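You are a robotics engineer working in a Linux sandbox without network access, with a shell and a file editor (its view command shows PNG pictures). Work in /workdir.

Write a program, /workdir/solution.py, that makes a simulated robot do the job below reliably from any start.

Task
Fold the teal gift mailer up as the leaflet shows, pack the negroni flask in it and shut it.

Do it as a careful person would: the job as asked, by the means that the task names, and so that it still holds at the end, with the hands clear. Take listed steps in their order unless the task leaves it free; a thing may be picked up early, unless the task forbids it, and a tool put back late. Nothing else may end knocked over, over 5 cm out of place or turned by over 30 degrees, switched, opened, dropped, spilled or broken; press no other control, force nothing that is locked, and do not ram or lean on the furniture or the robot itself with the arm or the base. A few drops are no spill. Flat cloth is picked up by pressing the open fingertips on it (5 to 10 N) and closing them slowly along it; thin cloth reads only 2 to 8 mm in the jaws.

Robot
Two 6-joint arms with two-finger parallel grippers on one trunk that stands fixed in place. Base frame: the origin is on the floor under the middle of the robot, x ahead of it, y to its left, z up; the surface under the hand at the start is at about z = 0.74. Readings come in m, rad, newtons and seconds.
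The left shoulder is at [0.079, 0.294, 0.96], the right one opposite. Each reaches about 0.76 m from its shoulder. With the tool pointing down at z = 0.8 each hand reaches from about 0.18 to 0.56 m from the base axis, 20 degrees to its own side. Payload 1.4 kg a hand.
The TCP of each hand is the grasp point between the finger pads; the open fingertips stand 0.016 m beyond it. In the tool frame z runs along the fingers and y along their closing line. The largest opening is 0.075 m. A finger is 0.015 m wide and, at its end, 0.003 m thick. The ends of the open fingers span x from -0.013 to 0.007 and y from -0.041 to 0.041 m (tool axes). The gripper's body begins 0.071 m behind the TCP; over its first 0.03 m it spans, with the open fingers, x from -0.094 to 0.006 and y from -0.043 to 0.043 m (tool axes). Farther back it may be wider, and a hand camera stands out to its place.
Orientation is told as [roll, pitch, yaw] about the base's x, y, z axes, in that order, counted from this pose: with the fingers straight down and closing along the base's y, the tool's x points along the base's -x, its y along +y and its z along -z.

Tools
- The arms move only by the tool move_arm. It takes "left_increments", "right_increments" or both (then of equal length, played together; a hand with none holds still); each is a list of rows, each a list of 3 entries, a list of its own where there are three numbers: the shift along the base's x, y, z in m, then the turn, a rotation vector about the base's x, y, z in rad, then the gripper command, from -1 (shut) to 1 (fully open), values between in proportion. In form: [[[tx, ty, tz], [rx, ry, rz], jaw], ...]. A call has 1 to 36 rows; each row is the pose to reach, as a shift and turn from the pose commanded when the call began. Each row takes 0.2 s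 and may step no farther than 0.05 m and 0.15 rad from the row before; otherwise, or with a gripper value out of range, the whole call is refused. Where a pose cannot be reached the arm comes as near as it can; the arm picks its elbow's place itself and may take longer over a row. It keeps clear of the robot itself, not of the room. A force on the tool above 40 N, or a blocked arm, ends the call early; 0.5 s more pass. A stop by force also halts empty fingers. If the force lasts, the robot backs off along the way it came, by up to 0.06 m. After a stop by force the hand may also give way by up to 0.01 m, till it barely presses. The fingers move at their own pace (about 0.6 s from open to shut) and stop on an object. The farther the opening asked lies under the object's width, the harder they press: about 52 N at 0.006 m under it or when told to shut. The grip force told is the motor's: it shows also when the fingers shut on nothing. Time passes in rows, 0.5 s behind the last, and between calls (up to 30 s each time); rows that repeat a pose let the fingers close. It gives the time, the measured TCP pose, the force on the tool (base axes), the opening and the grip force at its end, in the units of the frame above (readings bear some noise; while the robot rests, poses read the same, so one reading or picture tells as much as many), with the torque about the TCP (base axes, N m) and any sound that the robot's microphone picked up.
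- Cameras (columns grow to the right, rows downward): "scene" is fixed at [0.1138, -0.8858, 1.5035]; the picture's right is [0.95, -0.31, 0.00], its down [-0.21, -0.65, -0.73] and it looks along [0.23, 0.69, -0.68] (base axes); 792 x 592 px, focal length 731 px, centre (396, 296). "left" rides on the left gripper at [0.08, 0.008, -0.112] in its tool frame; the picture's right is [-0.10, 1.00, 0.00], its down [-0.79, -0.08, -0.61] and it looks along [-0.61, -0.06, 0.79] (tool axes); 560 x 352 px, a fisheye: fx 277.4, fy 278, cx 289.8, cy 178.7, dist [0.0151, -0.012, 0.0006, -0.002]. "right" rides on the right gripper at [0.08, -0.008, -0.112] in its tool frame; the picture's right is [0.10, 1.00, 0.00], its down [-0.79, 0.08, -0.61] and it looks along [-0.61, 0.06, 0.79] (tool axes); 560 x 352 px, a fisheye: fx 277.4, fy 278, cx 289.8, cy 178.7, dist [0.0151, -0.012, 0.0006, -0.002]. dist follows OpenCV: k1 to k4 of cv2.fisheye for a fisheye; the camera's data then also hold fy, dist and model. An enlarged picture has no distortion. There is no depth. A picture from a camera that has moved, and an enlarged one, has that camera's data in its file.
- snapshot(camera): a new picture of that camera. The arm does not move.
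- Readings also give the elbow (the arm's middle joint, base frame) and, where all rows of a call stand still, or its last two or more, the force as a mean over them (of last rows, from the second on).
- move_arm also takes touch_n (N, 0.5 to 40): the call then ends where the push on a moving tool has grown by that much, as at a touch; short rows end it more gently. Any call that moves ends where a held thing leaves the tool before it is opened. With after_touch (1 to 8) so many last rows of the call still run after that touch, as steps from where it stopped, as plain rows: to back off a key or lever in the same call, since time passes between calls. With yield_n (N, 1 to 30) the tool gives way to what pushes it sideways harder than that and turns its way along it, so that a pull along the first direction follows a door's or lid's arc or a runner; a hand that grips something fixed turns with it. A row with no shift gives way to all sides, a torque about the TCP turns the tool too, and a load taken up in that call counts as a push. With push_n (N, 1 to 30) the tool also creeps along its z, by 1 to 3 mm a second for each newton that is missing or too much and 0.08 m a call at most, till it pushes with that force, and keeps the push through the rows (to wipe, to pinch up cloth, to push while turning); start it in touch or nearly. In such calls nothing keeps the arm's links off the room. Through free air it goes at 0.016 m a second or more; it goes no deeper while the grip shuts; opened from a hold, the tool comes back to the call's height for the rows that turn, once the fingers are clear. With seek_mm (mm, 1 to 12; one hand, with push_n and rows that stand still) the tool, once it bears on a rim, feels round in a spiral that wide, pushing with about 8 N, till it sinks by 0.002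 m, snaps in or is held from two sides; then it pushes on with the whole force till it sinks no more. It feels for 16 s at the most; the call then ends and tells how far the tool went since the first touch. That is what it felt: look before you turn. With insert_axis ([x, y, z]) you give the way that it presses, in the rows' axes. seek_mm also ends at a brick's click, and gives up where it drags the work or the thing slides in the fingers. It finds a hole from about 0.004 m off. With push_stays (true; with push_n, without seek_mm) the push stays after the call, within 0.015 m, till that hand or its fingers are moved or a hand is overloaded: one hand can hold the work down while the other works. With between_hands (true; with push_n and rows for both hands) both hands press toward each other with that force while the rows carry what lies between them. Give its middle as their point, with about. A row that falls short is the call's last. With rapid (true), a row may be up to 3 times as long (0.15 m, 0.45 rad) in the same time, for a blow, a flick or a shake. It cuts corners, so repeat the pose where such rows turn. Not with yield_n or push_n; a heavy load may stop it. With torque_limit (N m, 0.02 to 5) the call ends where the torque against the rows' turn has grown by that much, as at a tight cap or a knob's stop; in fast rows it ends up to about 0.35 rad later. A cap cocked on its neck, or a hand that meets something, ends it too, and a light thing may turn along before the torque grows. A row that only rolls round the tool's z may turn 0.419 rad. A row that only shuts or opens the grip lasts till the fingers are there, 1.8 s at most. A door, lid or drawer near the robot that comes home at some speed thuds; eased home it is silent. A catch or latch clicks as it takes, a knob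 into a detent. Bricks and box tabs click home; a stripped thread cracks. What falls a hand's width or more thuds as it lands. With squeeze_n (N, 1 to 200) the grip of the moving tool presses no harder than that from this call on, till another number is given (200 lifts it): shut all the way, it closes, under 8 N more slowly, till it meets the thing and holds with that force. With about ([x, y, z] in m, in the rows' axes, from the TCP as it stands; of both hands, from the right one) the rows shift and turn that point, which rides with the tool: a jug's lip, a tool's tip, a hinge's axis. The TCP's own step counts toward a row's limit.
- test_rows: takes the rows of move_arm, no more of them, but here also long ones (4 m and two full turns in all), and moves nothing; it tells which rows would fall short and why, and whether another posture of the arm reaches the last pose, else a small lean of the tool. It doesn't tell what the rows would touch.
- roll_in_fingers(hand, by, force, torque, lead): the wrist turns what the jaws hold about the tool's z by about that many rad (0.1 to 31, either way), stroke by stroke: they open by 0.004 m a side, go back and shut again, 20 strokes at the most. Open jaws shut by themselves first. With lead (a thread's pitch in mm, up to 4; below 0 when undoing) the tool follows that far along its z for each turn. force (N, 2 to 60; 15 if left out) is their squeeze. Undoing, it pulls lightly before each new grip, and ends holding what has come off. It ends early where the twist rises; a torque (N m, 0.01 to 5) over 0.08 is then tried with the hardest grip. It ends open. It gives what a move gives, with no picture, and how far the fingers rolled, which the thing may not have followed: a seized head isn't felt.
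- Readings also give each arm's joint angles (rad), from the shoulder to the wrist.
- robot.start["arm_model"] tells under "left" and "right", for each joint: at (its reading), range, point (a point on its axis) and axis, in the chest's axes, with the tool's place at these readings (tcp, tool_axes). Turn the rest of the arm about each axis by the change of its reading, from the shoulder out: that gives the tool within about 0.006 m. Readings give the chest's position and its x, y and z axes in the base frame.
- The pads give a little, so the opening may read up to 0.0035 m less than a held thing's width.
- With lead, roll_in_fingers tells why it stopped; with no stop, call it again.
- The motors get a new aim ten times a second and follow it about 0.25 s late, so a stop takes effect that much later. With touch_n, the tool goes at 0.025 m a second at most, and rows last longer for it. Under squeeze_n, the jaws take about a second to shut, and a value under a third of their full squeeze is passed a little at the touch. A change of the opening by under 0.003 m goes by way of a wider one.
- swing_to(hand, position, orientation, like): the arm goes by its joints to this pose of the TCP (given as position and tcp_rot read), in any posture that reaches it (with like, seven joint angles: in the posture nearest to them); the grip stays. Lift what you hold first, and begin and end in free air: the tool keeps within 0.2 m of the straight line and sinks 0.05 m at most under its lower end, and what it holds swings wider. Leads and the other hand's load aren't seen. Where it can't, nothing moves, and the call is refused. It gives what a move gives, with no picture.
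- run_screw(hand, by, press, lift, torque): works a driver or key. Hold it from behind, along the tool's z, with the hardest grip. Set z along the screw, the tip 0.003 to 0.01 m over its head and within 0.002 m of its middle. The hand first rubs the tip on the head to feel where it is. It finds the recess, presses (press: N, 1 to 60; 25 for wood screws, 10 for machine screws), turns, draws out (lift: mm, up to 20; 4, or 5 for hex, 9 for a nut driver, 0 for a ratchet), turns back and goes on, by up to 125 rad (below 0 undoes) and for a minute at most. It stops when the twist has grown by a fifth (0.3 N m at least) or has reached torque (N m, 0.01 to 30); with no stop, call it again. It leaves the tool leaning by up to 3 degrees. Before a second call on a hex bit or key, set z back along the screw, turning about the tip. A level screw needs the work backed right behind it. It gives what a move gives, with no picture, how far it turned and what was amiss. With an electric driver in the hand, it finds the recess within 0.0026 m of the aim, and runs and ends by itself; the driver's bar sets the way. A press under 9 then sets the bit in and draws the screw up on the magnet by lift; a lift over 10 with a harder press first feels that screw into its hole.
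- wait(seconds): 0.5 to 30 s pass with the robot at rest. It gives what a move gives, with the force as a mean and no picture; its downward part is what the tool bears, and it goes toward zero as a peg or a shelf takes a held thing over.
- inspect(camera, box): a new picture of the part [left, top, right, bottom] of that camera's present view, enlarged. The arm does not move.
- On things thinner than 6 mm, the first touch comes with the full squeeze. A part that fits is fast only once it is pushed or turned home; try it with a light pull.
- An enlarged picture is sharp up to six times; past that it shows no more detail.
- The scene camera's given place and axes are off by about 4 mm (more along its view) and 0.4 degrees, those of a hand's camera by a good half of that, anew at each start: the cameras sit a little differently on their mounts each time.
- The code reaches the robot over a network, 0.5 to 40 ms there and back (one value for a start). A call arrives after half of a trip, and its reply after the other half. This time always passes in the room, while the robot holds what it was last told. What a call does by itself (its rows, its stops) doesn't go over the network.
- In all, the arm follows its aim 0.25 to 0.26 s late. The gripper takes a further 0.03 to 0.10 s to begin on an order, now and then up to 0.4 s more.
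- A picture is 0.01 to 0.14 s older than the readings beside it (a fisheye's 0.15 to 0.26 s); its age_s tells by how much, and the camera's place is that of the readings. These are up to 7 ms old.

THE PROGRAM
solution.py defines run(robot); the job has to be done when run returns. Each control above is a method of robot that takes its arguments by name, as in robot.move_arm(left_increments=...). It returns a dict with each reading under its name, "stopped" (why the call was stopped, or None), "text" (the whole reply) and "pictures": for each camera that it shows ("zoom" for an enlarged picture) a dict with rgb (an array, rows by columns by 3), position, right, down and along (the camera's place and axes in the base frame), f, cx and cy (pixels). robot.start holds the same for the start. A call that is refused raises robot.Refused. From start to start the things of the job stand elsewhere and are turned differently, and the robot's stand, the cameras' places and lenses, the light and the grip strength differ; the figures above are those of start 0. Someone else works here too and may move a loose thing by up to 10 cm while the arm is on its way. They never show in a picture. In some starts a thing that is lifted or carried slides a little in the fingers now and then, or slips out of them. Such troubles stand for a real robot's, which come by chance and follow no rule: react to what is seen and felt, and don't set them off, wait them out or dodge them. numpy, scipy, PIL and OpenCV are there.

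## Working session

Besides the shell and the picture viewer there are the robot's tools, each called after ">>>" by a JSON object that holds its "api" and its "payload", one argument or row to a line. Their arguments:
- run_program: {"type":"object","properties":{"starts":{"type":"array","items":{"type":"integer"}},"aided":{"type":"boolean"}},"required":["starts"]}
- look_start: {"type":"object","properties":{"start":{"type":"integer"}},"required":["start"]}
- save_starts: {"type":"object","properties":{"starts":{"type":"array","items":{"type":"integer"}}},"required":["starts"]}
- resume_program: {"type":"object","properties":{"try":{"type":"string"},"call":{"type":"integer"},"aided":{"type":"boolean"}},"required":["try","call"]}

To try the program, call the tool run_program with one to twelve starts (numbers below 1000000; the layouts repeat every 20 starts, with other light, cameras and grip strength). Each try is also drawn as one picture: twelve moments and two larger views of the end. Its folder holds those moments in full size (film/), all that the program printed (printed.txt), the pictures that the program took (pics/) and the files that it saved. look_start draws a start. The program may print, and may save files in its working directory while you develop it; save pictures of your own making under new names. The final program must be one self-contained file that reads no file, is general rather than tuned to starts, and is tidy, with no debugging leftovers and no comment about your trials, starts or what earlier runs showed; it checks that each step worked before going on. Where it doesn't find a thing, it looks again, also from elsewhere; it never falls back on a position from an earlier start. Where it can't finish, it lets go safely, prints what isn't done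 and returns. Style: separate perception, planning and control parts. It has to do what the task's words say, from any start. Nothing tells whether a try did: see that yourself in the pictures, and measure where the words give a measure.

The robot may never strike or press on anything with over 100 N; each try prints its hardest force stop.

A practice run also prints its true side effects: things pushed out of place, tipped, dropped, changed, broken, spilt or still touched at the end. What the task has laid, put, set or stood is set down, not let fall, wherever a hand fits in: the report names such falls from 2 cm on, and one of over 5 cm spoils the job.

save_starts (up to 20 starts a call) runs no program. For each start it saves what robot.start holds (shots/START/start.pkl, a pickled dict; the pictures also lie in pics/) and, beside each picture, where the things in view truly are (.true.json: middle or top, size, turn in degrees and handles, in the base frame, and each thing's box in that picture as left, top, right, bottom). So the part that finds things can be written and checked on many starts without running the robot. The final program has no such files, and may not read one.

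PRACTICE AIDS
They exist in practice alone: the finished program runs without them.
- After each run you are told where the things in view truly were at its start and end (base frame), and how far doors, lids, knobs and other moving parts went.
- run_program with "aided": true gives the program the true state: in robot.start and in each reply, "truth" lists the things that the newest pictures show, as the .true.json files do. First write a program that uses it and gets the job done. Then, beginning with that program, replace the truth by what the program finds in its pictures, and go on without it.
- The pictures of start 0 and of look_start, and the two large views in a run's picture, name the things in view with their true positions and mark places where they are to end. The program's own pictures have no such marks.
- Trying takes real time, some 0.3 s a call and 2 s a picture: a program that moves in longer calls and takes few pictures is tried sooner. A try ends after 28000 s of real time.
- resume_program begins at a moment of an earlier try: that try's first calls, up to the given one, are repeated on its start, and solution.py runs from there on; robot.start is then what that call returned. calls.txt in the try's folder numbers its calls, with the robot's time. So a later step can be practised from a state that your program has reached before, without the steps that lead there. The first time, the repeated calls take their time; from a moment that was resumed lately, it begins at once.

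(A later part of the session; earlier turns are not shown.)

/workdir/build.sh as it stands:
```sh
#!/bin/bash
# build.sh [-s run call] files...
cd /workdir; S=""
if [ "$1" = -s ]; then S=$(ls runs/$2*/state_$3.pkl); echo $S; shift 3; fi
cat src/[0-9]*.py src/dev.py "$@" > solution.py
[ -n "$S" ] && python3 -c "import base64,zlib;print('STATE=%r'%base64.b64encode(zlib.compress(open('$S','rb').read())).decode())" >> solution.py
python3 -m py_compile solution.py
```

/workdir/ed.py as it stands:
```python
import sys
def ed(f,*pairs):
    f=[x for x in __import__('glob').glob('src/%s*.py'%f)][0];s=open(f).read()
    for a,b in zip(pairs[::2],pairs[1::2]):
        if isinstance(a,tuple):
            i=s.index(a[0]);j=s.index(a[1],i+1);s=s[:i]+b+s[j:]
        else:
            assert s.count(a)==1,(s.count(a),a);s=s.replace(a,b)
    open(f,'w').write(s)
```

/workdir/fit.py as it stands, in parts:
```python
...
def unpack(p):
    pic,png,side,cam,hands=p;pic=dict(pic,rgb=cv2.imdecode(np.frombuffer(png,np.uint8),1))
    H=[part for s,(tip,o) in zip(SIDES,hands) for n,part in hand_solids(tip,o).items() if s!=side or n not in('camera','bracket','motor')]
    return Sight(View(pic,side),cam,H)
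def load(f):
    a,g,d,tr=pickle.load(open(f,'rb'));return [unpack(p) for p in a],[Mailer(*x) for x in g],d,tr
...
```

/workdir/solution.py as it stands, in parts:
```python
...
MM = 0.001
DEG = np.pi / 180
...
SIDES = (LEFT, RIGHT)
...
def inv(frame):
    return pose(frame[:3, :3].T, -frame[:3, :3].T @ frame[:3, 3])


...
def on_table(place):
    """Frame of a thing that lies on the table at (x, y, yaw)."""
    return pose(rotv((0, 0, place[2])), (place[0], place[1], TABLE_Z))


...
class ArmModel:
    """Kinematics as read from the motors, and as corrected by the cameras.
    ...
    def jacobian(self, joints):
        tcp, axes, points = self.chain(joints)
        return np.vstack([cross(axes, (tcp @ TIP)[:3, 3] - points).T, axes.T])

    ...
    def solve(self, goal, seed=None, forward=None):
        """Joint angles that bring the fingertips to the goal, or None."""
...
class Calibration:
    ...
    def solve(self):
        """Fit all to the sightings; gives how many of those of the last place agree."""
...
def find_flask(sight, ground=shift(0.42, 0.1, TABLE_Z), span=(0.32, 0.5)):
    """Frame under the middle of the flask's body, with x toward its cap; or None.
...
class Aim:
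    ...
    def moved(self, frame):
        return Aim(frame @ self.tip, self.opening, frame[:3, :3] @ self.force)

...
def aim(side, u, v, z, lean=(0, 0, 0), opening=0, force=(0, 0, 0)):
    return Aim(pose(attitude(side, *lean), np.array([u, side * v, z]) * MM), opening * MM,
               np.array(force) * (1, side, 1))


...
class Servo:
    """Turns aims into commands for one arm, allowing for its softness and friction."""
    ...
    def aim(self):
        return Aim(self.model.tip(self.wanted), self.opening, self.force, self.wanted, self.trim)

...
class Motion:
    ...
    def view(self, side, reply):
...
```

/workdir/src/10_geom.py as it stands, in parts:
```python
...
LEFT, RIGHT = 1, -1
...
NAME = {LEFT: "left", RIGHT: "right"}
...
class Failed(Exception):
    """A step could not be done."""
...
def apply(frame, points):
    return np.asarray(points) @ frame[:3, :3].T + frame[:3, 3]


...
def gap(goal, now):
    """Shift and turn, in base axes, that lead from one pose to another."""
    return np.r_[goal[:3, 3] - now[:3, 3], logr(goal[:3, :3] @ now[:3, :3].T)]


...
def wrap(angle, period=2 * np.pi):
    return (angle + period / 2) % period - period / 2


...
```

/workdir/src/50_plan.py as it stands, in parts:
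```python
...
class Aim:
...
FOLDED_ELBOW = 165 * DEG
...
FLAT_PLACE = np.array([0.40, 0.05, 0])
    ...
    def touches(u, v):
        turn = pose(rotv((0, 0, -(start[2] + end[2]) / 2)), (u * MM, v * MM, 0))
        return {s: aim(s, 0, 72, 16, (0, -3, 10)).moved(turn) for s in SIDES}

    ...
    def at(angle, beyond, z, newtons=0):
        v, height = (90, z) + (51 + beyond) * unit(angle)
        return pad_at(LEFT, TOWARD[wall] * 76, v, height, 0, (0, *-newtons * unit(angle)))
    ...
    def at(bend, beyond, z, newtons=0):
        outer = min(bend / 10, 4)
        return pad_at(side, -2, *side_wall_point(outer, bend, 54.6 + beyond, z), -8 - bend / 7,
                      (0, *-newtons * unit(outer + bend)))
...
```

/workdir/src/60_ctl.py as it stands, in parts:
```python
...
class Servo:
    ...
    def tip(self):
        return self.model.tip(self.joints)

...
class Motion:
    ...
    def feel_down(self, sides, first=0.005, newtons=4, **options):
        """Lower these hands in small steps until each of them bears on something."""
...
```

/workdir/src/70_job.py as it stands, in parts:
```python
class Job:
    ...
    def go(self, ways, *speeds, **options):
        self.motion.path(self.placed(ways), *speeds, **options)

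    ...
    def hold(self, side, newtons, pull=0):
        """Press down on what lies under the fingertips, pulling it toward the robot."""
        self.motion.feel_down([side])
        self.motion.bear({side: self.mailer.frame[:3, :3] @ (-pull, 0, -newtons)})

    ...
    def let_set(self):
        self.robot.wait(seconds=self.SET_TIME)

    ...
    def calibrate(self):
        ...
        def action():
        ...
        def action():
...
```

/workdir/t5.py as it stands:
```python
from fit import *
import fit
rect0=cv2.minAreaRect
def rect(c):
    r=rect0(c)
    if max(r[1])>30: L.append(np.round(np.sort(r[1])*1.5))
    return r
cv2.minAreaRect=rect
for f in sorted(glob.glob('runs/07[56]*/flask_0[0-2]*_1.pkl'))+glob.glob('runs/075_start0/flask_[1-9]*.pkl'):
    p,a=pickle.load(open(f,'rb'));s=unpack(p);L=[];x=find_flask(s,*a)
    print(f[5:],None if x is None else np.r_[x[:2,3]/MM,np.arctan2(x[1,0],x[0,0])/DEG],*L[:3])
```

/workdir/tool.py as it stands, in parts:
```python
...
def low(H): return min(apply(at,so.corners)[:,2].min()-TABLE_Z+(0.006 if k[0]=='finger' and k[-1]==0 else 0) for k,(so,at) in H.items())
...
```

```bash
cd /workdir && ./build.sh && cat > fl.py <<'E'
from fit import *
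ims=[]
for f in sys.argv[1:]:
    p,a=pickle.load(open('runs/'+f+'.pkl','rb'));s=unpack(p);r,g,b=np.moveaxis(s.view.rgb,2,0);x=find_flask(s,*a);print(None if x is None else np.r_[x[:2,3]/MM,np.arctan2(x[1,0],x[0,0])/DEG])
    red = (r > 1.8 * g + 8) & (g < 2.2 * b + 10);gold=(g > 1.7 * b + 6) & (r < 1.8 * g) & (r > 0.8 * g)
    im=np.uint8(s.view.rgb);m=im//3;m[red]=(255,0,0);m[gold]=(255,255,0);ims.append(np.hstack([im,m])[:260])
cv2.imwrite('pics/m.png',np.vstack(ims)[...,::-1])
E
python3 fl.py 077_start18/flask_021_1; python3 - <<'E'
from solution import *
st=pickle.load(open('shots/0/start.pkl','rb'))
for s in SIDES:
  a=ArmModel(st,s)
  for lean in [(0,-3,10),(0,-10,0),(0,-8,0),(0,-12,0),(0,-10,3)]:
    o=[]
    for pl in [(.3,-.1,0),(.4,.05,0)]:
        j=a.solve(aim(s,0,75,0,lean).moved(on_table(pl)).tip);Jm=a.jacobian(j)[:3];K=np.linalg.inv(Jm@(Jm.T/Servo.STIFFNESS[:,None]))/1000
        o.append(np.round(np.r_[K[2],K[0,0],K[1,1]],2).tolist())
    print(s,lean,*o)
E
```

```text
None
1 (0, -3, 10) [-0.04, 0.55, 1.92, 0.39, 0.53] [-0.14, 0.4, 1.9, 0.34, 0.51]
1 (0, -10, 0) [-0.17, 0.28, 1.83, 0.42, 0.37] [-0.33, 0.18, 2.08, 0.39, 0.41]
1 (0, -8, 0) [-0.12, 0.27, 1.77, 0.41, 0.37] [-0.26, 0.17, 1.98, 0.37, 0.41]
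1 (0, -12, 0) [-0.22, 0.3, 1.89, 0.43, 0.37] [-0.4, 0.2, 2.19, 0.41, 0.41]
1 (0, -10, 3) [-0.19, 0.38, 1.94, 0.41, 0.41] [-0.34, 0.27, 2.16, 0.39, 0.44]
-1 (0, -3, 10) [-0.09, -0.77, 3.71, 0.32, 0.65] [-0.12, -0.38, 1.52, 0.36, 0.48]
-1 (0, -10, 0) [-0.48, -0.3, 4.23, 0.4, 0.46] [-0.23, -0.2, 1.56, 0.39, 0.38]
-1 (0, -8, 0) [-0.34, -0.28, 3.94, 0.37, 0.47] [-0.18, -0.19, 1.5, 0.38, 0.38]
-1 (0, -12, 0) [-0.64, -0.32, 4.54, 0.43, 0.46] [-0.28, -0.22, 1.62, 0.41, 0.38]
-1 (0, -10, 3) [-0.51, -0.5, 4.45, 0.39, 0.51] [-0.25, -0.28, 1.63, 0.39, 0.41]
```

View /workdir/pics/m.png

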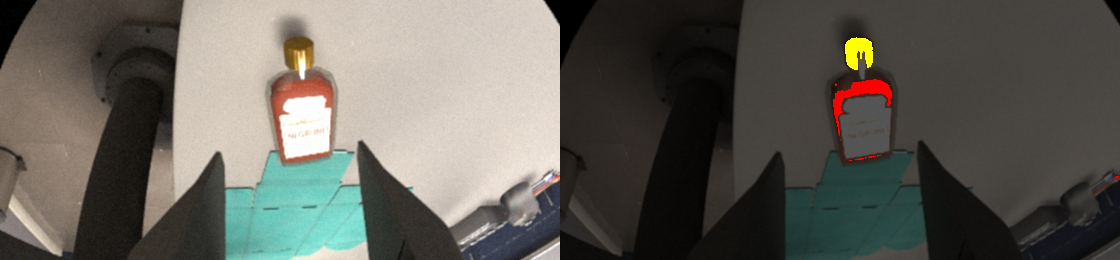

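```bash
cd /workdir && grep -n import src/10_geom.py && python3 - <<'E'
from ed import ed
ed('45',"len(cells) > 0.0008 /","len(cells) > 0.0003 /","(r > 1.8 * g + 8) & (g < 2.2 * b + 10)","(r > 1.7 * g + 6) & (g < 1.9 * b + 8)")
ed('20',"""        if seed is None:
            way = goal[:3, 3] - self.points[0]
            swing = -self.side * np.arctan2(way[1], way[0])
            yaw = np.arctan2(-goal[0, 1] - goal[1, 0], goal[1, 1] - goal[0, 0])
            seed = [swing, 0.6, 1.6, 0.9, np.pi / 2, wrap(swing + self.side * yaw)]
        joints = np.array(seed, float)
""","""        joints = np.array(self.posture(goal) if seed is None else seed, float)
""","    def solve(self, goal,",'''    def posture(self, goal):
        """Rough joint angles for a goal, with the elbow up."""
        way = goal[:3, 3] - self.points[0]
        swing = -self.side * np.arctan2(way[1], way[0])
        yaw = np.arctan2(-goal[0, 1] - goal[1, 0], goal[1, 1] - goal[0, 0])
        return np.array([swing, 0.6, 1.6, 0.9, np.pi / 2, wrap(swing + self.side * yaw)])

    def solve(self, goal,''',"    def room(self",'''    def reach(self, goal, seed=None):
        """Joint angles within their ranges for the goal; where need be, the hand leans a little off it."""
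        joints = self.solve(goal, seed)
        if self.room(joints) > 0.015:
            return joints
        start = next(guess for guess in (joints, seed, self.posture(goal)) if guess is not None)
        joints = least_squares(lambda trial: gap(goal, self.tip(trial)) * (100, 100, 100, 1, 1, 1),
                               np.clip(start, self.low + 0.02, self.high - 0.02),
                               bounds=(self.low + 0.015, self.high - 0.015), max_nfev=40).x
        miss = gap(goal, self.tip(joints))
        if np.linalg.norm(miss[:3]) > 0.002 or np.linalg.norm(miss[3:]) > 0.3:
            raise Failed(f"the {NAME[self.side]} hand cannot reach its work")
        return joints

    def room(self''',"""from the joints' ends and from a stretched elbow.""","from the ends of the joints' ranges.",", joints[2] - 0.4)",")",
"        self.points = apply(chest","        self.low[2], self.high[2] = ELBOW_RANGE\n        self.points = apply(chest",
"REAL_JOINTS = [0, 1, 3, 4, 5, 6]\n","REAL_JOINTS = [0, 1, 3, 4, 5, 6]\nELBOW_RANGE = 23 * DEG, 162 * DEG\n")
ed('60',("                    joints[s] = model.solve(tip, joints[s])","                    opening = a.op"),"                    joints[s] = model.reach(tip, joints[s])\n",
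("            ends[s] = servo.model.solve","            move = gap(goal"),"            ends[s] = servo.model.reach(goal.tip)\n")
ed('50',"FOLDED_ELBOW = 165 * DEG\n","",", FOLDED_ELBOW - joints[2])",")","aim(s, 0, 72, 16, (0, -3, 10))","aim(s, 0, span, 16, (0, -4, -4))","def touches(u, v):","def touches(u, v, span):",
"max((touches(u, v) for u in range(-20, 111, 10) for v in (0, 50)), key=merit), frames","max((touches(u, v, span) for span in (105, 82) for u in range(-20, 111, 10) for v in (0, 25, 50)),\n               key=merit), frames","/ 0.05 + abs(move[5]) / 0.4","/ 0.04 + abs(move[5]) / 0.35")
ed('70',"(0, 0, -9) for s","(0, 0, -8) for s","for s in SIDES}, 9, 0.0045","for s in SIDES}, 8, 0.0045",
"                self.swing({LEFT: left, RIGHT: right})","                self.swing({LEFT: left, RIGHT: right})",
"(90, 12, 35))","(90, 1, 35))","self.hold(RIGHT, 14, 5)","self.hold(RIGHT, 13, 4)","(11, 0, -14)})\n","(12, 0, -17)})\n            self.let_set()\n",'{"front": 88}, {"front": 83}','{"front": 85}, {"front": 81}',
"""sprung=()):
        \"\"\"Do an action until the creases stand at the least angles.
""","""sprung=(), leniency=1.5):
        \"\"\"Do an action until the creases stand at the least angles, less the leniency for each repeat.
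""","""        for _ in range(self.TRIES):
            before = self.mailer
            try:
                action()""","""        for repeat in range(self.TRIES):
            before = self.mailer
            try:
                action()""",">= angle for crease",">= angle - leniency * repeat for crease",'{"lid": 85, "flap": 80})','{"lid": 85, "flap": 80}, leniency=0)',
"""            self.go({side: [at(0, 10, 25), at(0, 4, 5), at(0, 3, -4)]})
""","""            self.go({side: [at(0, 10, 25), at(0, 4, 6)]})
            self.motion.feel_down([side], newtons=7)
""")
E
./build.sh; python3 fl.py 077_start18/flask_021_1; python3 t5.py > /tmp/b; grep -c None /tmp/b; grep None /tmp/b; python3 -c "
import pickle;print(pickle.load(open('shots/0/start.pkl','rb'))['arm_model']['left']['range'])"; (timeout 500 python3 dry.py 2 0 6 | tail -40) & (for k in 7 19 18 5; do timeout 300 python3 dry.py $k 0 3 | tail -8; done >/tmp/c); wait; cat /tmp/c
```

```text
1:import pickle
2:import re
3:import time
5:import cv2
6:import numpy as np
7:from scipy.spatial import ConvexHull
8:from scipy.spatial.transform import Rotation
[557.9 153.9  64.8]
7
075_start10/flask_006_1.pkl None
075_start3/flask_006_1.pkl None
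076_start0/flask_009_1.pkl None [ 73. 149.] [ 73. 149.]
076_start10/flask_009_1.pkl None
076_start3/flask_026_1.pkl None
076_start7/flask_009_1.pkl None
076_start7/flask_021_1.pkl None
[[-2.58309, 3.01942], [-1.53589, 2.05949], [0.0, 0.0], [0.03491, 3.05433], [-1.53589, 1.53589], [0.03491, 3.10669], [-2.05949, 2.05949]]
0 find the blank 0 0
  1 self.swing({s: aim(s, *key, 75) for s in SIDES}) [(((finger, -1, 2), (leaf, 6)), 6), (((finger, -1, 3), (leaf, 6)), 11)]
1 move the flask aside 3 6
  take pitch 0 roll 0
2 pull the blank into reach 11 19
  13 self.swing({s: touches[s].moved(shift(0, 0, 0.035)) for s in [(((wrist, 0), (wrist, 0)), 14)]
  14 self.go({s: [touches[s]] for s in SIDES}) [(((wrist, 0), (wrist, 0)), 14)]
  15 self.motion.feel_down(SIDES) [(((wrist, 0), (wrist, 0)), 14)]
  16 self.path({s: [Aim(self.servos[s].tip(), self.servos[s].open [(((wrist, 0), (wrist, 0)), 14)]
  17 self.path({s: [Aim(shift(0, 0, -behind[s][2]) @ tip, 0, pull [(((wrist, 0), (wrist, 0)), 12)]
  18 self.path({s: [Aim(shift(0, 0, -behind[s][2]) @ tip, 0, pull [(((wrist, 0), (wrist, 0)), 10)]
  19 self.path({s: [Aim(shift(0, 0, -behind[s][2]) @ tip, 0, pull [(((wrist, 0), (wrist, 0)), 9)]
  20 self.path({s: [Aim(shift(0, 0, -behind[s][2]) @ tip, 0, pull [(((wrist, 0), (wrist, 0)), 10)]
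  21 self.path({s: [Aim(shift(0, 0, -behind[s][2]) @ tip, 0, pull [(((wrist, 0), (wrist, 0)), 11)]
  22 self.path({s: [Aim(shift(0, 0, -behind[s][2]) @ tip, 0, pull [(((wrist, 0), (wrist, 0)), 12)]
  23 self.path({s: [Aim(shift(0, 0, -behind[s][2]) @ tip, 0, pull [(((wrist, 0), (wrist, 0)), 15)]
  24 self.path({s: [Aim(shift(0, 0, -behind[s][2]) @ tip, 0, pull [(((wrist, 0), (wrist, 0)), 17)]
3 measure the arms 28 38
  33 self.swing({LEFT: left, RIGHT: right}) [(((finger, -1, 2), (leaf, 5)), 10)]
4 raise the front wall 35 57
5 crease the front wall 52 97
  60 self.push({LEFT: [front_push(angle, 44, newtons=newtons) [((rail, rail), 15)]
  61 self.path({s: [Aim(self.servos[s].tip(), self.servos[s].open [((rail, rail), 15)]
  62 self.go({LEFT: [front_push(angle, 42, 5) for angle in (135,  [((rail, rail), 15)]
6 raise the back wall 64 119
dry done 2 81 159 [ 0. -0.  0.] [300. 440.] 0 [(77, 634)]
  take pitch 0 roll 0
  17 self.path({s: [Aim(shift(0, 0, -behind[s][2]) @ tip, 0, pull [(((wrist, 0), (wrist, 0)), 17)]
  18 self.path({s: [Aim(shift(0, 0, -behind[s][2]) @ tip, 0, pull [(((wrist, 0), (wrist, 0)), 12)]
  19 self.path({s: [Aim(shift(0, 0, -behind[s][2]) @ tip, 0, pull [(((wrist, 0), (wrist, 0)), 15)]
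dry done 7 32 54 [ 0. -0.  0.] [300. 440.] 0 [(-176, -173)]
  take pitch -40 roll 0
  17 self.path({s: [Aim(shift(0, 0, -behind[s][2]) @ tip, 0, pull [(((wrist, 0), (wrist, 0)), 16)]
  18 self.path({s: [Aim(shift(0, 0, -behind[s][2]) @ tip, 0, pull [(((wrist, 0), (wrist, 0)), 12)]
  19 self.path({s: [Aim(shift(0, 0, -behind[s][2]) @ tip, 0, pull [(((wrist, 0), (wrist, 0)), 12)]
  20 self.path({s: [Aim(shift(0, 0, -behind[s][2]) @ tip, 0, pull [(((wrist, 0), (wrist, 0)), 15)]
  21 self.path({s: [Aim(shift(0, 0, -behind[s][2]) @ tip, 0, pull [(((wrist, 0), (wrist, 0)), 18)]
dry done 19 42 67 [ 10. -40.   0.] [640. 280.] 180 [(132, -118)]
  coax
  take pitch -20 roll 0
  24 self.path({s: [Aim(shift(0, 0, -behind[s][2]) @ tip, 0, pull [(((wrist, 0), (wrist, 0)), 17)]
  take pitch 0 roll 0
  37 self.swing({LEFT: left, RIGHT: right}) [(((finger, -1, 2), leaf), 10)]
dry done 5 39 65 [ 0. -0.  0.] [300. 440.] 0 [(92, 546)]Traceback (most recent call last):
  File "/workdir/dry.py", line 60, in <module>
    fn(*a)
    ~~^^^^
  File "/workdir/solution.py", line 1696, in calibrate
    self.swing({LEFT: left, RIGHT: right})
    ~~~~~~~~~~^^^^^^^^^^^^^^^^^^^^^^^^^^^^
  File "/workdir/solution.py", line 1544, in swing
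    self.motion.swing({s: goal.moved(self.mailer.frame) for s, goal in goals.items()})
    ~~~~~~~~~~~~~~~~~^^^^^^^^^^^^^^^^^^^^^^^^^^^^^^^^^^^^^^^^^^^^^^^^^^^^^^^^^^^^^^^^^
  File "/workdir/solution.py", line 1477, in swing
    ends[s] = servo.model.reach(goal.tip)
              ~~~~~~~~~~~~~~~~~^^^^^^^^^^
  File "/workdir/solution.py", line 176, in reach
    joints = least_squares(lambda trial: gap(goal, self.tip(trial)) * (100, 100, 100, 1, 1, 1),
             ^^^^^^^^^^^^^
NameError: name 'least_squares' is not defined
```

```bash
cd /workdir && python3 - <<'E'
from ed import ed
ed('10',"from scipy.spatial import ConvexHull","from scipy.optimize import least_squares\nfrom scipy.spatial import ConvexHull")
ed('50',"(0, -4, -4)","(0, -4, (80 - span) / 10)","for span in (105, 82)","for span in (120, 104, 82)","(0, 25, 50)","(0, 20, 40, 60)",
"        return on_card, min(x.min() - 0.28, y.min() + 0.22, 0.49 - x.max(), 0.03) - 0.1 * abs(spots[:, 1].mean())","""        room = min(x.min() - 0.28, y.min() + 0.22, 0.49 - x.max(), 0.03)
        return on_card, room - 0.1 * abs(spots[:, 1].mean()) + 0.2 * np.linalg.norm(spots[0] - spots[1])""")
E
./build.sh; for g in "2 7 19 18" "5 3 10 12"; do (for k in $g; do timeout 300 python3 dry.py $k 0 3 2>&1| cut -c1-20,60-200 | tail -5; done >/tmp/c$k${g:0:1}) & done; wait; cat /tmp/c*2 /tmp/c*5; ./build.sh src/z.py
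```

```text
  take pitch 0 roll 
dry done 2 35 57 [ 0
  take pitch 0 roll 
dry done 7 33 55 [ 0
  take pitch -40 rol
dry done 19 42 67 [ 118)]
  coax
  take pitch -20 rol
  32 self.swing({LEF 3)]
dry done 18 35 62 [ -200)]
  take pitch 0 roll 
  37 self.swing({LEF 2), leaf), 10)]
dry done 5 39 64 [ 0
  take pitch 0 roll 
dry done 3 30 52 [ 0(85, 564)]
  take pitch 0 roll 
dry done 10 35 58 [  (180, -189)]
  take pitch 0 roll 
dry done 12 34 59 [ ), (90, 514)]
```

```bash
cd /workdir && python3 - <<'E'
from ed import ed
ed('70',"                self.swing({LEFT: left, RIGHT: right})","                self.motion.swing({LEFT: left.moved(middle), RIGHT: right.moved(middle)})",
"    def calibrate(self):\n","    def calibrate(self):\n        middle = on_table(FLAT_PLACE + 0.4 * self.site)\n")
E
./build.sh src/z.py
```

```text
(no output)
```

>>> {"api": "run_program", "payload": {
  "starts": [0,2,7,10,18,5],
  "aided": true
}}

```text
start 0: the program ran to its end; ended at 677 s after 425 calls; force stops 0; side effects: none; picture: runs/078_start0/film.png
truly, at the start (base frame, m): teal gift mailer middle [0.29, -0.026, 0.741], turned -94.0 degrees; negroni flask middle [0.45, 0.341, 0.753], turned 97.0 degrees; teal gift mailer inside top [0.294, -0.026, 0.743], turned -94.0 degrees; teal gift mailer left inner wall middle [0.303, 0.156, 0.741], turned to 0.0 degrees (shut 90.0, open 0.0); teal gift mailer left wall top middle [0.301, 0.126, 0.741], turned to 0.0 degrees (shut 90.0, open 0.0); teal gift mailer left outer wall middle [0.299, 0.095, 0.741], turned to -0.0 degrees (shut 90.0, open 0.0); teal gift mailer left back ear middle [0.378, 0.082, 0.741], turned to 0.0 degrees (shut 90.0, open 0.0); teal gift mailer right outer wall middle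 [0.282, -0.146, 0.741], turned to -0.0 degrees (shut 90.0, open 0.0); teal gift mailer right front ear middle [0.203, -0.133, 0.741], turned to -0.0 degrees (shut 90.0, open 0.0); teal gift mailer front wall middle [0.209, -0.02, 0.741], turned to 0.0 degrees (shut 90.0, open 0.0); teal gift mailer left front ear middle [0.218, 0.093, 0.741], turned to -0.0 degrees (shut 90.0, open 0.0); teal gift mailer right wall top middle [0.28, -0.177, 0.741], turned to 0.0 degrees (shut 90.0, open 0.0); teal gift mailer left lid wing middle [0.459, 0.065, 0.741], turned to 0.0 degrees (shut 90.0, open 0.0); teal gift mailer right back ear middle [0.363, -0.144, 0.741], turned to 0.0 degrees (shut 90.0, open 0.0); teal gift mailer back wall middle [0.372, -0.031, 0.741], turned to -0.0 degrees (shut 90.0, open 0.0); teal gift mailer right inner wall middle [0.278, -0.207, 0.741], turned to 0.0 degrees (shut 90.0, open 0.0)
truly, at the end (base frame, m): teal gift mailer middle [0.39, 0.044, 0.741], turned -90.0 degrees; negroni flask middle [0.289, 0.443, 0.753], turned 90.0 degrees; teal gift mailer inside top [0.394, 0.044, 0.743], turned -90.0 degrees; teal gift mailer left inner wall middle [0.391, 0.148, 0.802], turned to 73.8 degrees (shut 90.0, open 0.0); teal gift mailer left wall top middle [0.391, 0.173, 0.788], turned to 32.0 degrees (shut 90.0, open 0.0); teal gift mailer right front ear middle [0.354, -0.05, 0.771], turned to 79.1 degrees (shut 90.0, open 0.0); teal gift mailer left front ear middle [0.356, 0.139, 0.771], turned to 79.6 degrees (shut 90.0, open 0.0); teal gift mailer left outer wall middle [0.391, 0.155, 0.763], turned to 51.4 degrees (shut 90.0, open 0.0); teal gift mailer right wall top middle [0.389, -0.107, 0.742], turned to 0.8 degrees (shut 90.0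, open 0.0); teal gift mailer right outer wall middle [0.389, -0.077, 0.742], turned to 0.8 degrees (shut 90.0, open 0.0); teal gift mailer right inner wall middle [0.389, -0.138, 0.744], turned to 0.9 degrees (shut 90.0, open 0.0); teal gift mailer left lid wing middle [0.468, 0.146, 0.847], turned to 6.6 degrees (shut 90.0, open 0.0); teal gift mailer right lid wing middle [0.469, -0.058, 0.847], turned to -0.5 degrees (shut 90.0, open 0.0); teal gift mailer right back ear middle [0.427, -0.05, 0.772], turned to 79.0 degrees (shut 90.0, open 0.0); teal gift mailer left back ear middle [0.428, 0.14, 0.772], turned to 76.4 degrees (shut 90.0, open 0.0); teal gift mailer front wall middle [0.332, 0.045, 0.768], turned to 81.2 degrees (shut 90.0, open 0.0)
truly, parts that move: teal gift mailer left inner wall turns from 90 (shut) to 0 (open) degrees: 0 at the start, -1.5 to 123.5 on the way, 73.8 at the end; teal gift mailer left wall top turns from 90 (shut) to 0 (open) degrees: 0 at the start, -1.6 to 65.7 on the way, 32 at the end; teal gift mailer left outer wall turns from 90 (shut) to 0 (open) degrees: -0 at the start, -4.2 to 90.7 on the way, 51.4 at the end; teal gift mailer left back ear turns from 90 (shut) to 0 (open) degrees: 0 at the start, -3.6 to 130.1 on the way, 76.4 at the end; teal gift mailer right outer wall turns from 90 (shut) to 0 (open) degrees: -0 at the start, -0 to 2.7 on the way, 0.8 at the end; teal gift mailer right front ear turns from 90 (shut) to 0 (open) degrees: -0 at the start, -9.9 to 138.1 on the way, 79.1 at the end; teal gift mailer front wall turns from 90 (shut) to 0 (open) degrees: 0 at the start, 0 to 139.5 on the way, 81.2 at the end; teal gift mailer left front ear turns from 90 (shut) to 0 (open) degrees: -0 at the start,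 -12.2 to 130.7 on the way, 79.6 at the end

start 2: the program ran to its end; ended at 609 s after 369 calls; force stops 1, the hardest at 40 N; side effects: none; picture: runs/078_start2/film.png
truly, at the start (base frame, m): teal gift mailer middle [0.309, -0.126, 0.741], turned -106.0 degrees; negroni flask middle [0.425, 0.216, 0.753], turned -114.0 degrees; teal gift mailer inside top [0.313, -0.127, 0.743], turned -106.0 degrees; teal gift mailer right back ear middle [0.356, -0.257, 0.741], turned to 0.0 degrees (shut 90.0, open 0.0); teal gift mailer left inner wall middle [0.358, 0.049, 0.741], turned to 0.0 degrees (shut 90.0, open 0.0); teal gift mailer right lid wing middle [0.438, -0.268, 0.741], turned to 0.0 degrees (shut 90.0, open 0.0); teal gift mailer left wall top middle [0.35, 0.02, 0.741], turned to 0.0 degrees (shut 90.0, open 0.0); teal gift mailer back wall middle [0.388, -0.148, 0.741], turned to -0.0 degrees (shut 90.0, open 0.0); teal gift mailer left front ear middle [0.262, 0.005, 0.741], turned to -0.0 degrees (shut 90.0, open 0.0); teal gift mailer left outer wall middle [0.341, -0.01, 0.741], turned to -0.0 degrees (shut 90.0, open 0.0); teal gift mailer right outer wall middle [0.276, -0.243, 0.741], turned to -0.0 degrees (shut 90.0, open 0.0); teal gift mailer lid middle [0.464, -0.17, 0.741], turned to -0.0 degrees (shut 90.0, open 0.0); teal gift mailer right wall top middle [0.268, -0.273, 0.741], turned to 0.0 degrees (shut 90.0, open 0.0); teal gift mailer right inner wall middle [0.26, -0.302, 0.741], turned to 0.0 degrees (shut 90.0, open 0.0); teal gift mailer left back ear middle [0.417, -0.038, 0.741], turned to 0.0 degrees (shut 90.0, open 0.0); teal gift mailer tuck flap middle [0.538, -0.19, 0.741], turned to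 -0.0 degrees (shut 90.0, open 0.0)
truly, at the end (base frame, m): teal gift mailer middle [0.377, 0.04, 0.741], turned -90.0 degrees; negroni flask middle [0.304, 0.436, 0.753], turned -90.0 degrees; teal gift mailer inside top [0.381, 0.04, 0.743], turned -90.0 degrees; teal gift mailer left inner wall middle [0.376, 0.146, 0.806], turned to 64.7 degrees (shut 90.0, open 0.0); teal gift mailer left wall top middle [0.376, 0.168, 0.788], turned to 31.2 degrees (shut 90.0, open 0.0); teal gift mailer left front ear middle [0.343, 0.134, 0.77], turned to 81.4 degrees (shut 90.0, open 0.0); teal gift mailer right front ear middle [0.344, -0.052, 0.77], turned to 84.5 degrees (shut 90.0, open 0.0); teal gift mailer left outer wall middle [0.376, 0.151, 0.763], turned to 51.5 degrees (shut 90.0, open 0.0); teal gift mailer right wall top middle [0.378, -0.111, 0.742], turned to 0.8 degrees (shut 90.0, open 0.0); teal gift mailer right outer wall middle [0.378, -0.081, 0.742], turned to 0.4 degrees (shut 90.0, open 0.0); teal gift mailer right inner wall middle [0.378, -0.142, 0.743], turned to 0.9 degrees (shut 90.0, open 0.0); teal gift mailer left back ear middle [0.415, 0.133, 0.773], turned to 83.7 degrees (shut 90.0, open 0.0); teal gift mailer right back ear middle [0.416, -0.053, 0.773], turned to 80.1 degrees (shut 90.0, open 0.0); teal gift mailer right lid wing middle [0.461, -0.061, 0.846], turned to 0.6 degrees (shut 90.0, open 0.0); teal gift mailer left lid wing middle [0.461, 0.143, 0.845], turned to -3.9 degrees (shut 90.0, open 0.0); teal gift mailer front wall middle [0.32, 0.04, 0.769], turned to 83.5 degrees (shut 90.0, open 0.0)
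truly, parts that move: teal gift mailer right back ear turns from 90 (shut) to 0 (open) degrees: 0 at the start, -1.1 to 138.5 on the way, 80.1 at the end; teal gift mailer left inner wall turns from 90 (shut) to 0 (open) degrees: 0 at the start, -1.5 to 112.1 on the way, 64.7 at the end; teal gift mailer right lid wing turns from 90 (shut) to 0 (open) degrees: 0 at the start, 0 to 1.4 on the way, 0.6 at the end; teal gift mailer left wall top turns from 90 (shut) to 0 (open) degrees: 0 at the start, -1.5 to 75.8 on the way, 31.2 at the end; teal gift mailer back wall turns from 90 (shut) to 0 (open) degrees: -0 at the start, -0.1 to 137.2 on the way, 80.9 at the end; teal gift mailer left front ear turns from 90 (shut) to 0 (open) degrees: -0 at the start, -20.8 to 138.4 on the way, 81.4 at the end; teal gift mailer left outer wall turns from 90 (shut) to 0 (open) degrees: -0 at the start, -3.1 to 91.2 on the way, 51.5 at the end; teal gift mailer right outer wall turns from 90 (shut) to 0 (open) degrees: -0 at the start, -0 to 2.6 on the way, 0.4 at the end

start 7: the program ran to its end; ended at 652 s after 413 calls; force stops 0; side effects: none; picture: runs/078_start7/film.png
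truly, at the start (base frame, m): teal gift mailer middle [0.293, 0.015, 0.741], turned -43.0 degrees; negroni flask middle [0.306, 0.305, 0.753], turned -49.0 degrees; teal gift mailer inside top [0.296, 0.018, 0.743], turned -43.0 degrees; teal gift mailer front wall middle [0.238, -0.045, 0.741], turned to 0.0 degrees (shut 90.0, open 0.0); teal gift mailer left lid wing middle [0.328, 0.203, 0.741], turned to 0.0 degrees (shut 90.0, open 0.0); teal gift mailer right front ear middle [0.322, -0.121, 0.741], turned to -0.0 degrees (shut 90.0, open 0.0); teal gift mailer right outer wall middle [0.382, -0.067, 0.741], turned to -0.0 degrees (shut 90.0, open 0.0); teal gift mailer back wall middle [0.349, 0.075, 0.741], turned to -0.0 degrees (shut 90.0, open 0.0); teal gift mailer left back ear middle [0.264, 0.151, 0.741], turned to 0.0 degrees (shut 90.0, open 0.0); teal gift mailer left front ear middle [0.155, 0.033, 0.741], turned to -0.0 degrees (shut 90.0, open 0.0); teal gift mailer right wall top middle [0.405, -0.088, 0.741], turned to 0.0 degrees (shut 90.0, open 0.0); teal gift mailer left outer wall middle [0.204, 0.097, 0.741], turned to -0.0 degrees (shut 90.0, open 0.0); teal gift mailer right back ear middle [0.431, -0.003, 0.741], turned to 0.0 degrees (shut 90.0, open 0.0); teal gift mailer right inner wall middle [0.427, -0.109, 0.741], turned to 0.0 degrees (shut 90.0, open 0.0); teal gift mailer left wall top middle [0.181, 0.118, 0.741], turned to -0.0 degrees (shut 90.0, open 0.0); teal gift mailer lid middle [0.403, 0.133, 0.741], turned to -0.0 degrees (shut 90.0, open 0.0)
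truly, at the end (base frame, m): teal gift mailer middle [0.389, 0.053, 0.741], turned -89.0 degrees; negroni flask middle [0.323, 0.434, 0.753], turned -90.0 degrees; teal gift mailer inside top [0.393, 0.053, 0.743], turned -89.0 degrees; teal gift mailer left inner wall middle [0.387, 0.156, 0.804], turned to 72.0 degrees (shut 90.0, open 0.0); teal gift mailer left wall top middle [0.387, 0.18, 0.789], turned to 29.5 degrees (shut 90.0, open 0.0); teal gift mailer left front ear middle [0.353, 0.146, 0.77], turned to 81.3 degrees (shut 90.0, open 0.0); teal gift mailer right front ear middle [0.355, -0.041, 0.77], turned to 82.1 degrees (shut 90.0, open 0.0); teal gift mailer left outer wall middle [0.387, 0.163, 0.764], turned to 52.8 degrees (shut 90.0, open 0.0); teal gift mailer right wall top middle [0.39, -0.099, 0.742], turned to 0.8 degrees (shut 90.0, open 0.0); teal gift mailer right outer wall middle [0.39, -0.068, 0.742], turned to 0.7 degrees (shut 90.0, open 0.0); teal gift mailer right inner wall middle [0.39, -0.13, 0.743], turned to 0.8 degrees (shut 90.0, open 0.0); teal gift mailer right lid wing middle [0.47, -0.049, 0.847], turned to -0.8 degrees (shut 90.0, open 0.0); teal gift mailer right back ear middle [0.427, -0.041, 0.772], turned to 80.0 degrees (shut 90.0, open 0.0); teal gift mailer left back ear middle [0.425, 0.145, 0.772], turned to 84.5 degrees (shut 90.0, open 0.0); teal gift mailer left lid wing middle [0.468, 0.155, 0.847], turned to -1.5 degrees (shut 90.0, open 0.0); teal gift mailer front wall middle [0.331, 0.052, 0.769], turned to 82.9 degrees (shut 90.0, open 0.0)
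truly, parts that move: teal gift mailer front wall turns from 90 (shut) to 0 (open) degrees: 0 at the start, 0 to 142.6 on the way, 82.9 at the end; teal gift mailer left lid wing turns from 90 (shut) to 0 (open) degrees: 0 at the start, -12.4 to 0.7 on the way, -1.5 at the end; teal gift mailer right front ear turns from 90 (shut) to 0 (open) degrees: -0 at the start, -17.7 to 142.4 on the way, 82.1 at the end; teal gift mailer right outer wall turns from 90 (shut) to 0 (open) degrees: -0 at the start, -0 to 2.7 on the way, 0.7 at the end; teal gift mailer back wall turns from 90 (shut) to 0 (open) degrees: -0 at the start, -0 to 136.9 on the way, 91.6 at the end; teal gift mailer left back ear turns from 90 (shut) to 0 (open) degrees: 0 at the start, -2.6 to 146.6 on the way, 84.5 at the end; teal gift mailer left front ear turns from 90 (shut) to 0 (open) degrees: -0 at the start, -19.5 to 129.2 on the way, 81.3 at the end; teal gift mailer right wall top turns from 90 (shut) to 0 (open) degrees: 0 at the start, 0 to 1.4 on the way, 0.8 at the end

start 10: the program ran to its end; ended at 530 s after 340 calls; force stops 0; side effects: gift is still touched; gift right inner is still touched; picture: runs/078_start10/film.png
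truly, at the start (base frame, m): teal gift mailer middle [0.29, -0.128, 0.741], turned -106.0 degrees; negroni flask middle [0.362, 0.191, 0.753], turned -131.0 degrees; teal gift mailer inside top [0.294, -0.129, 0.743], turned -106.0 degrees; teal gift mailer left front ear middle [0.244, 0.003, 0.741], turned to -0.0 degrees (shut 90.0, open 0.0); teal gift mailer left inner wall middle [0.339, 0.048, 0.741], turned to 0.0 degrees (shut 90.0, open 0.0); teal gift mailer left wall top middle [0.331, 0.018, 0.741], turned to 0.0 degrees (shut 90.0, open 0.0); teal gift mailer left outer wall middle [0.323, -0.011, 0.741], turned to -0.0 degrees (shut 90.0, open 0.0); teal gift mailer right back ear middle [0.337, -0.259, 0.741], turned to 0.0 degrees (shut 90.0, open 0.0); teal gift mailer left back ear middle [0.398, -0.04, 0.741], turned to 0.0 degrees (shut 90.0, open 0.0); teal gift mailer right outer wall middle [0.257, -0.244, 0.741], turned to -0.0 degrees (shut 90.0, open 0.0); teal gift mailer right wall top middle [0.249, -0.274, 0.741], turned to 0.0 degrees (shut 90.0, open 0.0); teal gift mailer front wall middle [0.212, -0.106, 0.741], turned to 0.0 degrees (shut 90.0, open 0.0); teal gift mailer right inner wall middle [0.241, -0.303, 0.741], turned to 0.0 degrees (shut 90.0, open 0.0); teal gift mailer back wall middle [0.369, -0.15, 0.741], turned to -0.0 degrees (shut 90.0, open 0.0); teal gift mailer right lid wing middle [0.419, -0.27, 0.741], turned to 0.0 degrees (shut 90.0, open 0.0); teal gift mailer right front ear middle [0.182, -0.215, 0.741], turned to -0.0 degrees (shut 90.0, open 0.0)
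truly, at the end (base frame, m): teal gift mailer middle [0.366, 0.104, 0.741], turned -95.0 degrees; negroni flask middle [0.553, 0.382, 0.753], turned -60.0 degrees; teal gift mailer inside top [0.37, 0.103, 0.743], turned -95.0 degrees; teal gift mailer right wall top middle [0.359, 0.014, 0.798], turned to 65.7 degrees (shut 90.0, open 0.0); teal gift mailer right inner wall middle [0.362, 0.044, 0.798], turned to 27.7 degrees (shut 90.0, open 0.0); teal gift mailer right front ear middle [0.325, 0.018, 0.771], turned to 91.9 degrees (shut 90.0, open 0.0); teal gift mailer right outer wall middle [0.359, 0.011, 0.769], turned to 90.2 degrees (shut 90.0, open 0.0); teal gift mailer front wall middle [0.308, 0.108, 0.768], turned to 80.9 degrees (shut 90.0, open 0.0); teal gift mailer left front ear middle [0.339, 0.2, 0.771], turned to 79.4 degrees (shut 90.0, open 0.0); teal gift mailer right back ear middle [0.398, 0.015, 0.773], turned to 99.6 degrees (shut 90.0, open 0.0); teal gift mailer left outer wall middle [0.375, 0.214, 0.763], turned to 50.5 degrees (shut 90.0, open 0.0); teal gift mailer left inner wall middle [0.375, 0.207, 0.802], turned to 64.7 degrees (shut 90.0, open 0.0); teal gift mailer left back ear middle [0.413, 0.195, 0.773], turned to 77.3 degrees (shut 90.0, open 0.0); teal gift mailer back wall middle [0.428, 0.099, 0.768], turned to 74.2 degrees (shut 90.0, open 0.0); teal gift mailer left wall top middle [0.377, 0.231, 0.787], turned to 40.8 degrees (shut 90.0, open 0.0); teal gift mailer right lid wing middle [0.441, -0.005, 0.846], turned to 1.0 degrees (shut 90.0, open 0.0)
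truly, parts that move: teal gift mailer left front ear turns from 90 (shut) to 0 (open) degrees: -0 at the start, -16.2 to 137.7 on the way, 79.4 at the end; teal gift mailer left inner wall turns from 90 (shut) to 0 (open) degrees: 0 at the start, -1.6 to 111.6 on the way, 64.7 at the end; teal gift mailer left wall top turns from 90 (shut) to 0 (open) degrees: 0 at the start, -1.6 to 76.6 on the way, 40.8 at the end; teal gift mailer left outer wall turns from 90 (shut) to 0 (open) degrees: -0 at the start, -4 to 90.4 on the way, 50.5 at the end; teal gift mailer right back ear turns from 90 (shut) to 0 (open) degrees: 0 at the start, -1.3 to 138.4 on the way, 99.6 at the end; teal gift mailer left back ear turns from 90 (shut) to 0 (open) degrees: 0 at the start, -4.4 to 134.5 on the way, 77.3 at the end; teal gift mailer right outer wall turns from 90 (shut) to 0 (open) degrees: -0 at the start, -0.1 to 91.1 on the way, 90.2 at the end; teal gift mailer right wall top turns from 90 (shut) to 0 (open) degrees: 0 at the start, 0 to 65.7 on the way, 65.7 at the end

start 18: the program ran to its end; ended at 715 s after 425 calls; force stops 0; side effects: none; picture: runs/078_start18/film.png
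truly, at the start (base frame, m): teal gift mailer middle [0.426, -0.072, 0.741], turned -131.0 degrees; negroni flask middle [0.61, 0.149, 0.753], turned -22.0 degrees; teal gift mailer inside top [0.429, -0.075, 0.743], turned -131.0 degrees; teal gift mailer right outer wall middle [0.347, -0.164, 0.741], turned to -0.0 degrees (shut 90.0, open 0.0); teal gift mailer right wall top middle [0.327, -0.187, 0.741], turned to 0.0 degrees (shut 90.0, open 0.0); teal gift mailer right inner wall middle [0.307, -0.21, 0.741], turned to 0.0 degrees (shut 90.0, open 0.0); teal gift mailer right back ear middle [0.413, -0.211, 0.741], turned to 0.0 degrees (shut 90.0, open 0.0); teal gift mailer right front ear middle [0.291, -0.106, 0.741], turned to -0.0 degrees (shut 90.0, open 0.0); teal gift mailer back wall middle [0.488, -0.126, 0.741], turned to -0.0 degrees (shut 90.0, open 0.0); teal gift mailer right lid wing middle [0.483, -0.255, 0.741], turned to 0.0 degrees (shut 90.0, open 0.0); teal gift mailer front wall middle [0.365, -0.019, 0.741], turned to 0.0 degrees (shut 90.0, open 0.0); teal gift mailer lid middle [0.549, -0.178, 0.741], turned to -0.0 degrees (shut 90.0, open 0.0); teal gift mailer left outer wall middle [0.505, 0.019, 0.741], turned to -0.0 degrees (shut 90.0, open 0.0); teal gift mailer left back ear middle [0.561, -0.039, 0.741], turned to 0.0 degrees (shut 90.0, open 0.0); teal gift mailer left front ear middle [0.44, 0.066, 0.741], turned to -0.0 degrees (shut 90.0, open 0.0); teal gift mailer tuck flap middle [0.606, -0.227, 0.741], turned to -0.0 degrees (shut 90.0, open 0.0)
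truly, at the end (base frame, m): teal gift mailer middle [0.408, -0.059, 0.741], turned -93.0 degrees; negroni flask middle [0.577, 0.206, 0.753], turned 91.0 degrees; teal gift mailer inside top [0.412, -0.059, 0.743], turned -93.0 degrees; teal gift mailer left inner wall middle [0.414, 0.042, 0.799], turned to 70.5 degrees (shut 90.0, open 0.0); teal gift mailer left wall top middle [0.415, 0.068, 0.788], turned to 41.4 degrees (shut 90.0, open 0.0); teal gift mailer left front ear middle [0.379, 0.037, 0.771], turned to 80.1 degrees (shut 90.0, open 0.0); teal gift mailer right front ear middle [0.369, -0.15, 0.771], turned to 81.2 degrees (shut 90.0, open 0.0); teal gift mailer left outer wall middle [0.414, 0.052, 0.763], turned to 51.6 degrees (shut 90.0, open 0.0); teal gift mailer right wall top middle [0.4, -0.21, 0.742], turned to 0.7 degrees (shut 90.0, open 0.0); teal gift mailer right outer wall middle [0.402, -0.18, 0.742], turned to 0.4 degrees (shut 90.0, open 0.0); teal gift mailer right lid wing middle [0.482, -0.165, 0.847], turned to -0.2 degrees (shut 90.0, open 0.0); teal gift mailer right inner wall middle [0.399, -0.241, 0.743], turned to 0.8 degrees (shut 90.0, open 0.0); teal gift mailer right back ear middle [0.441, -0.155, 0.772], turned to 79.0 degrees (shut 90.0, open 0.0); teal gift mailer left back ear middle [0.451, 0.033, 0.772], turned to 79.1 degrees (shut 90.0, open 0.0); teal gift mailer left lid wing middle [0.493, 0.039, 0.847], turned to -2.7 degrees (shut 90.0, open 0.0); teal gift mailer front wall middle [0.351, -0.056, 0.768], turned to 81.8 degrees (shut 90.0, open 0.0)
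truly, parts that move: teal gift mailer right outer wall turns from 90 (shut) to 0 (open) degrees: -0 at the start, -0 to 2.7 on the way, 0.4 at the end; teal gift mailer right wall top turns from 90 (shut) to 0 (open) degrees: 0 at the start, 0 to 1.4 on the way, 0.7 at the end; teal gift mailer right inner wall turns from 90 (shut) to 0 (open) degrees: 0 at the start, 0 to 1.3 on the way, 0.8 at the end; teal gift mailer right back ear turns from 90 (shut) to 0 (open) degrees: 0 at the start, -1.4 to 136.9 on the way, 79 at the end; teal gift mailer right front ear turns from 90 (shut) to 0 (open) degrees: -0 at the start, -16.3 to 141.6 on the way, 81.2 at the end; teal gift mailer back wall turns from 90 (shut) to 0 (open) degrees: -0 at the start, -0 to 136.9 on the way, 91.6 at the end; teal gift mailer right lid wing turns from 90 (shut) to 0 (open) degrees: 0 at the start, -0.2 to 1.4 on the way, -0.2 at the end; teal gift mailer front wall turns from 90 (shut) to 0 (open) degrees: 0 at the start, 0 to 142.2 on the way, 81.8 at the end

start 5: the program ran to its end; ended at 616 s after 375 calls; force stops 0; side effects: none; picture: runs/078_start5/film.png
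truly, at the start (base frame, m): teal gift mailer middle [0.244, 0.042, 0.741], turned -101.0 degrees; negroni flask middle [0.391, 0.204, 0.753], turned 153.0 degrees; teal gift mailer inside top [0.248, 0.041, 0.743], turned -101.0 degrees; teal gift mailer back wall middle [0.324, 0.026, 0.741], turned to -0.0 degrees (shut 90.0, open 0.0); teal gift mailer right back ear middle [0.302, -0.085, 0.741], turned to 0.0 degrees (shut 90.0, open 0.0); teal gift mailer right outer wall middle [0.221, -0.077, 0.741], turned to -0.0 degrees (shut 90.0, open 0.0); teal gift mailer right wall top middle [0.216, -0.107, 0.741], turned to 0.0 degrees (shut 90.0, open 0.0); teal gift mailer front wall middle [0.164, 0.057, 0.741], turned to -0.0 degrees (shut 90.0, open 0.0); teal gift mailer lid middle [0.403, 0.012, 0.741], turned to -0.0 degrees (shut 90.0, open 0.0); teal gift mailer right lid wing middle [0.384, -0.089, 0.741], turned to 0.0 degrees (shut 90.0, open 0.0); teal gift mailer left inner wall middle [0.278, 0.221, 0.741], turned to 0.0 degrees (shut 90.0, open 0.0); teal gift mailer right front ear middle [0.144, -0.055, 0.741], turned to -0.0 degrees (shut 90.0, open 0.0); teal gift mailer right inner wall middle [0.21, -0.137, 0.741], turned to 0.0 degrees (shut 90.0, open 0.0); teal gift mailer left wall top middle [0.272, 0.191, 0.741], turned to 0.0 degrees (shut 90.0, open 0.0); teal gift mailer left back ear middle [0.344, 0.138, 0.741], turned to -0.0 degrees (shut 90.0, open 0.0); teal gift mailer left outer wall middle [0.267, 0.161, 0.741], turned to 0.0 degrees (shut 90.0, open 0.0)
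truly, at the end (base frame, m): teal gift mailer middle [0.483, 0.033, 0.741], turned 176.0 degrees; negroni flask middle [0.471, 0.034, 0.756], turned 85.0 degrees; teal gift mailer inside top [0.483, 0.029, 0.743], turned 176.0 degrees; teal gift mailer right lid wing middle [0.377, -0.022, 0.849], turned to 0.5 degrees (shut 90.0, open 0.0); teal gift mailer tuck flap middle [0.478, -0.033, 0.925], turned to 0.3 degrees (shut 90.0, open 0.0); teal gift mailer lid middle [0.479, -0.028, 0.849], turned to 1.4 degrees (shut 90.0, open 0.0); teal gift mailer right wall top middle [0.393, 0.039, 0.797], turned to 83.1 degrees (shut 90.0, open 0.0); teal gift mailer right outer wall middle [0.389, 0.039, 0.769], turned to 89.5 degrees (shut 90.0, open 0.0); teal gift mailer back wall middle [0.479, -0.023, 0.769], turned to 85.1 degrees (shut 90.0, open 0.0); teal gift mailer front wall middle [0.486, 0.089, 0.769], turned to 85.8 degrees (shut 90.0, open 0.0); teal gift mailer left lid wing middle [0.581, -0.035, 0.849], turned to 0.3 degrees (shut 90.0, open 0.0); teal gift mailer left inner wall middle [0.587, 0.026, 0.801], turned to 65.3 degrees (shut 90.0, open 0.0); teal gift mailer left back ear middle [0.574, -0.006, 0.769], turned to 82.1 degrees (shut 90.0, open 0.0); teal gift mailer left front ear middle [0.578, 0.06, 0.769], turned to 82.7 degrees (shut 90.0, open 0.0); teal gift mailer left outer wall middle [0.594, 0.026, 0.762], turned to 49.0 degrees (shut 90.0, open 0.0)
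truly, parts that move: teal gift mailer back wall turns from 90 (shut) to 0 (open) degrees: -0 at the start, -0.1 to 137.3 on the way, 85.1 at the end; teal gift mailer right back ear turns from 90 (shut) to 0 (open) degrees: 0 at the start, -0.3 to 138.6 on the way, 89.4 at the end; teal gift mailer right outer wall turns from 90 (shut) to 0 (open) degrees: -0 at the start, -0 to 90.4 on the way, 89.5 at the end; teal gift mailer right wall top turns from 90 (shut) to 0 (open) degrees: 0 at the start, 0 to 92.3 on the way, 83.1 at the end; teal gift mailer front wall turns from 90 (shut) to 0 (open) degrees: -0 at the start, -0 to 143.5 on the way, 85.8 at the end; teal gift mailer lid turns from 90 (shut) to 0 (open) degrees: -0 at the start, -1 to 6.4 on the way, 1.4 at the end; teal gift mailer right lid wing turns from 90 (shut) to 0 (open) degrees: 0 at the start, 0 to 1.4 on the way, 0.5 at the end; teal gift mailer left inner wall turns from 90 (shut) to 0 (open) degrees: 0 at the start, -1.5 to 111.8 on the way, 65.3 at the end
```

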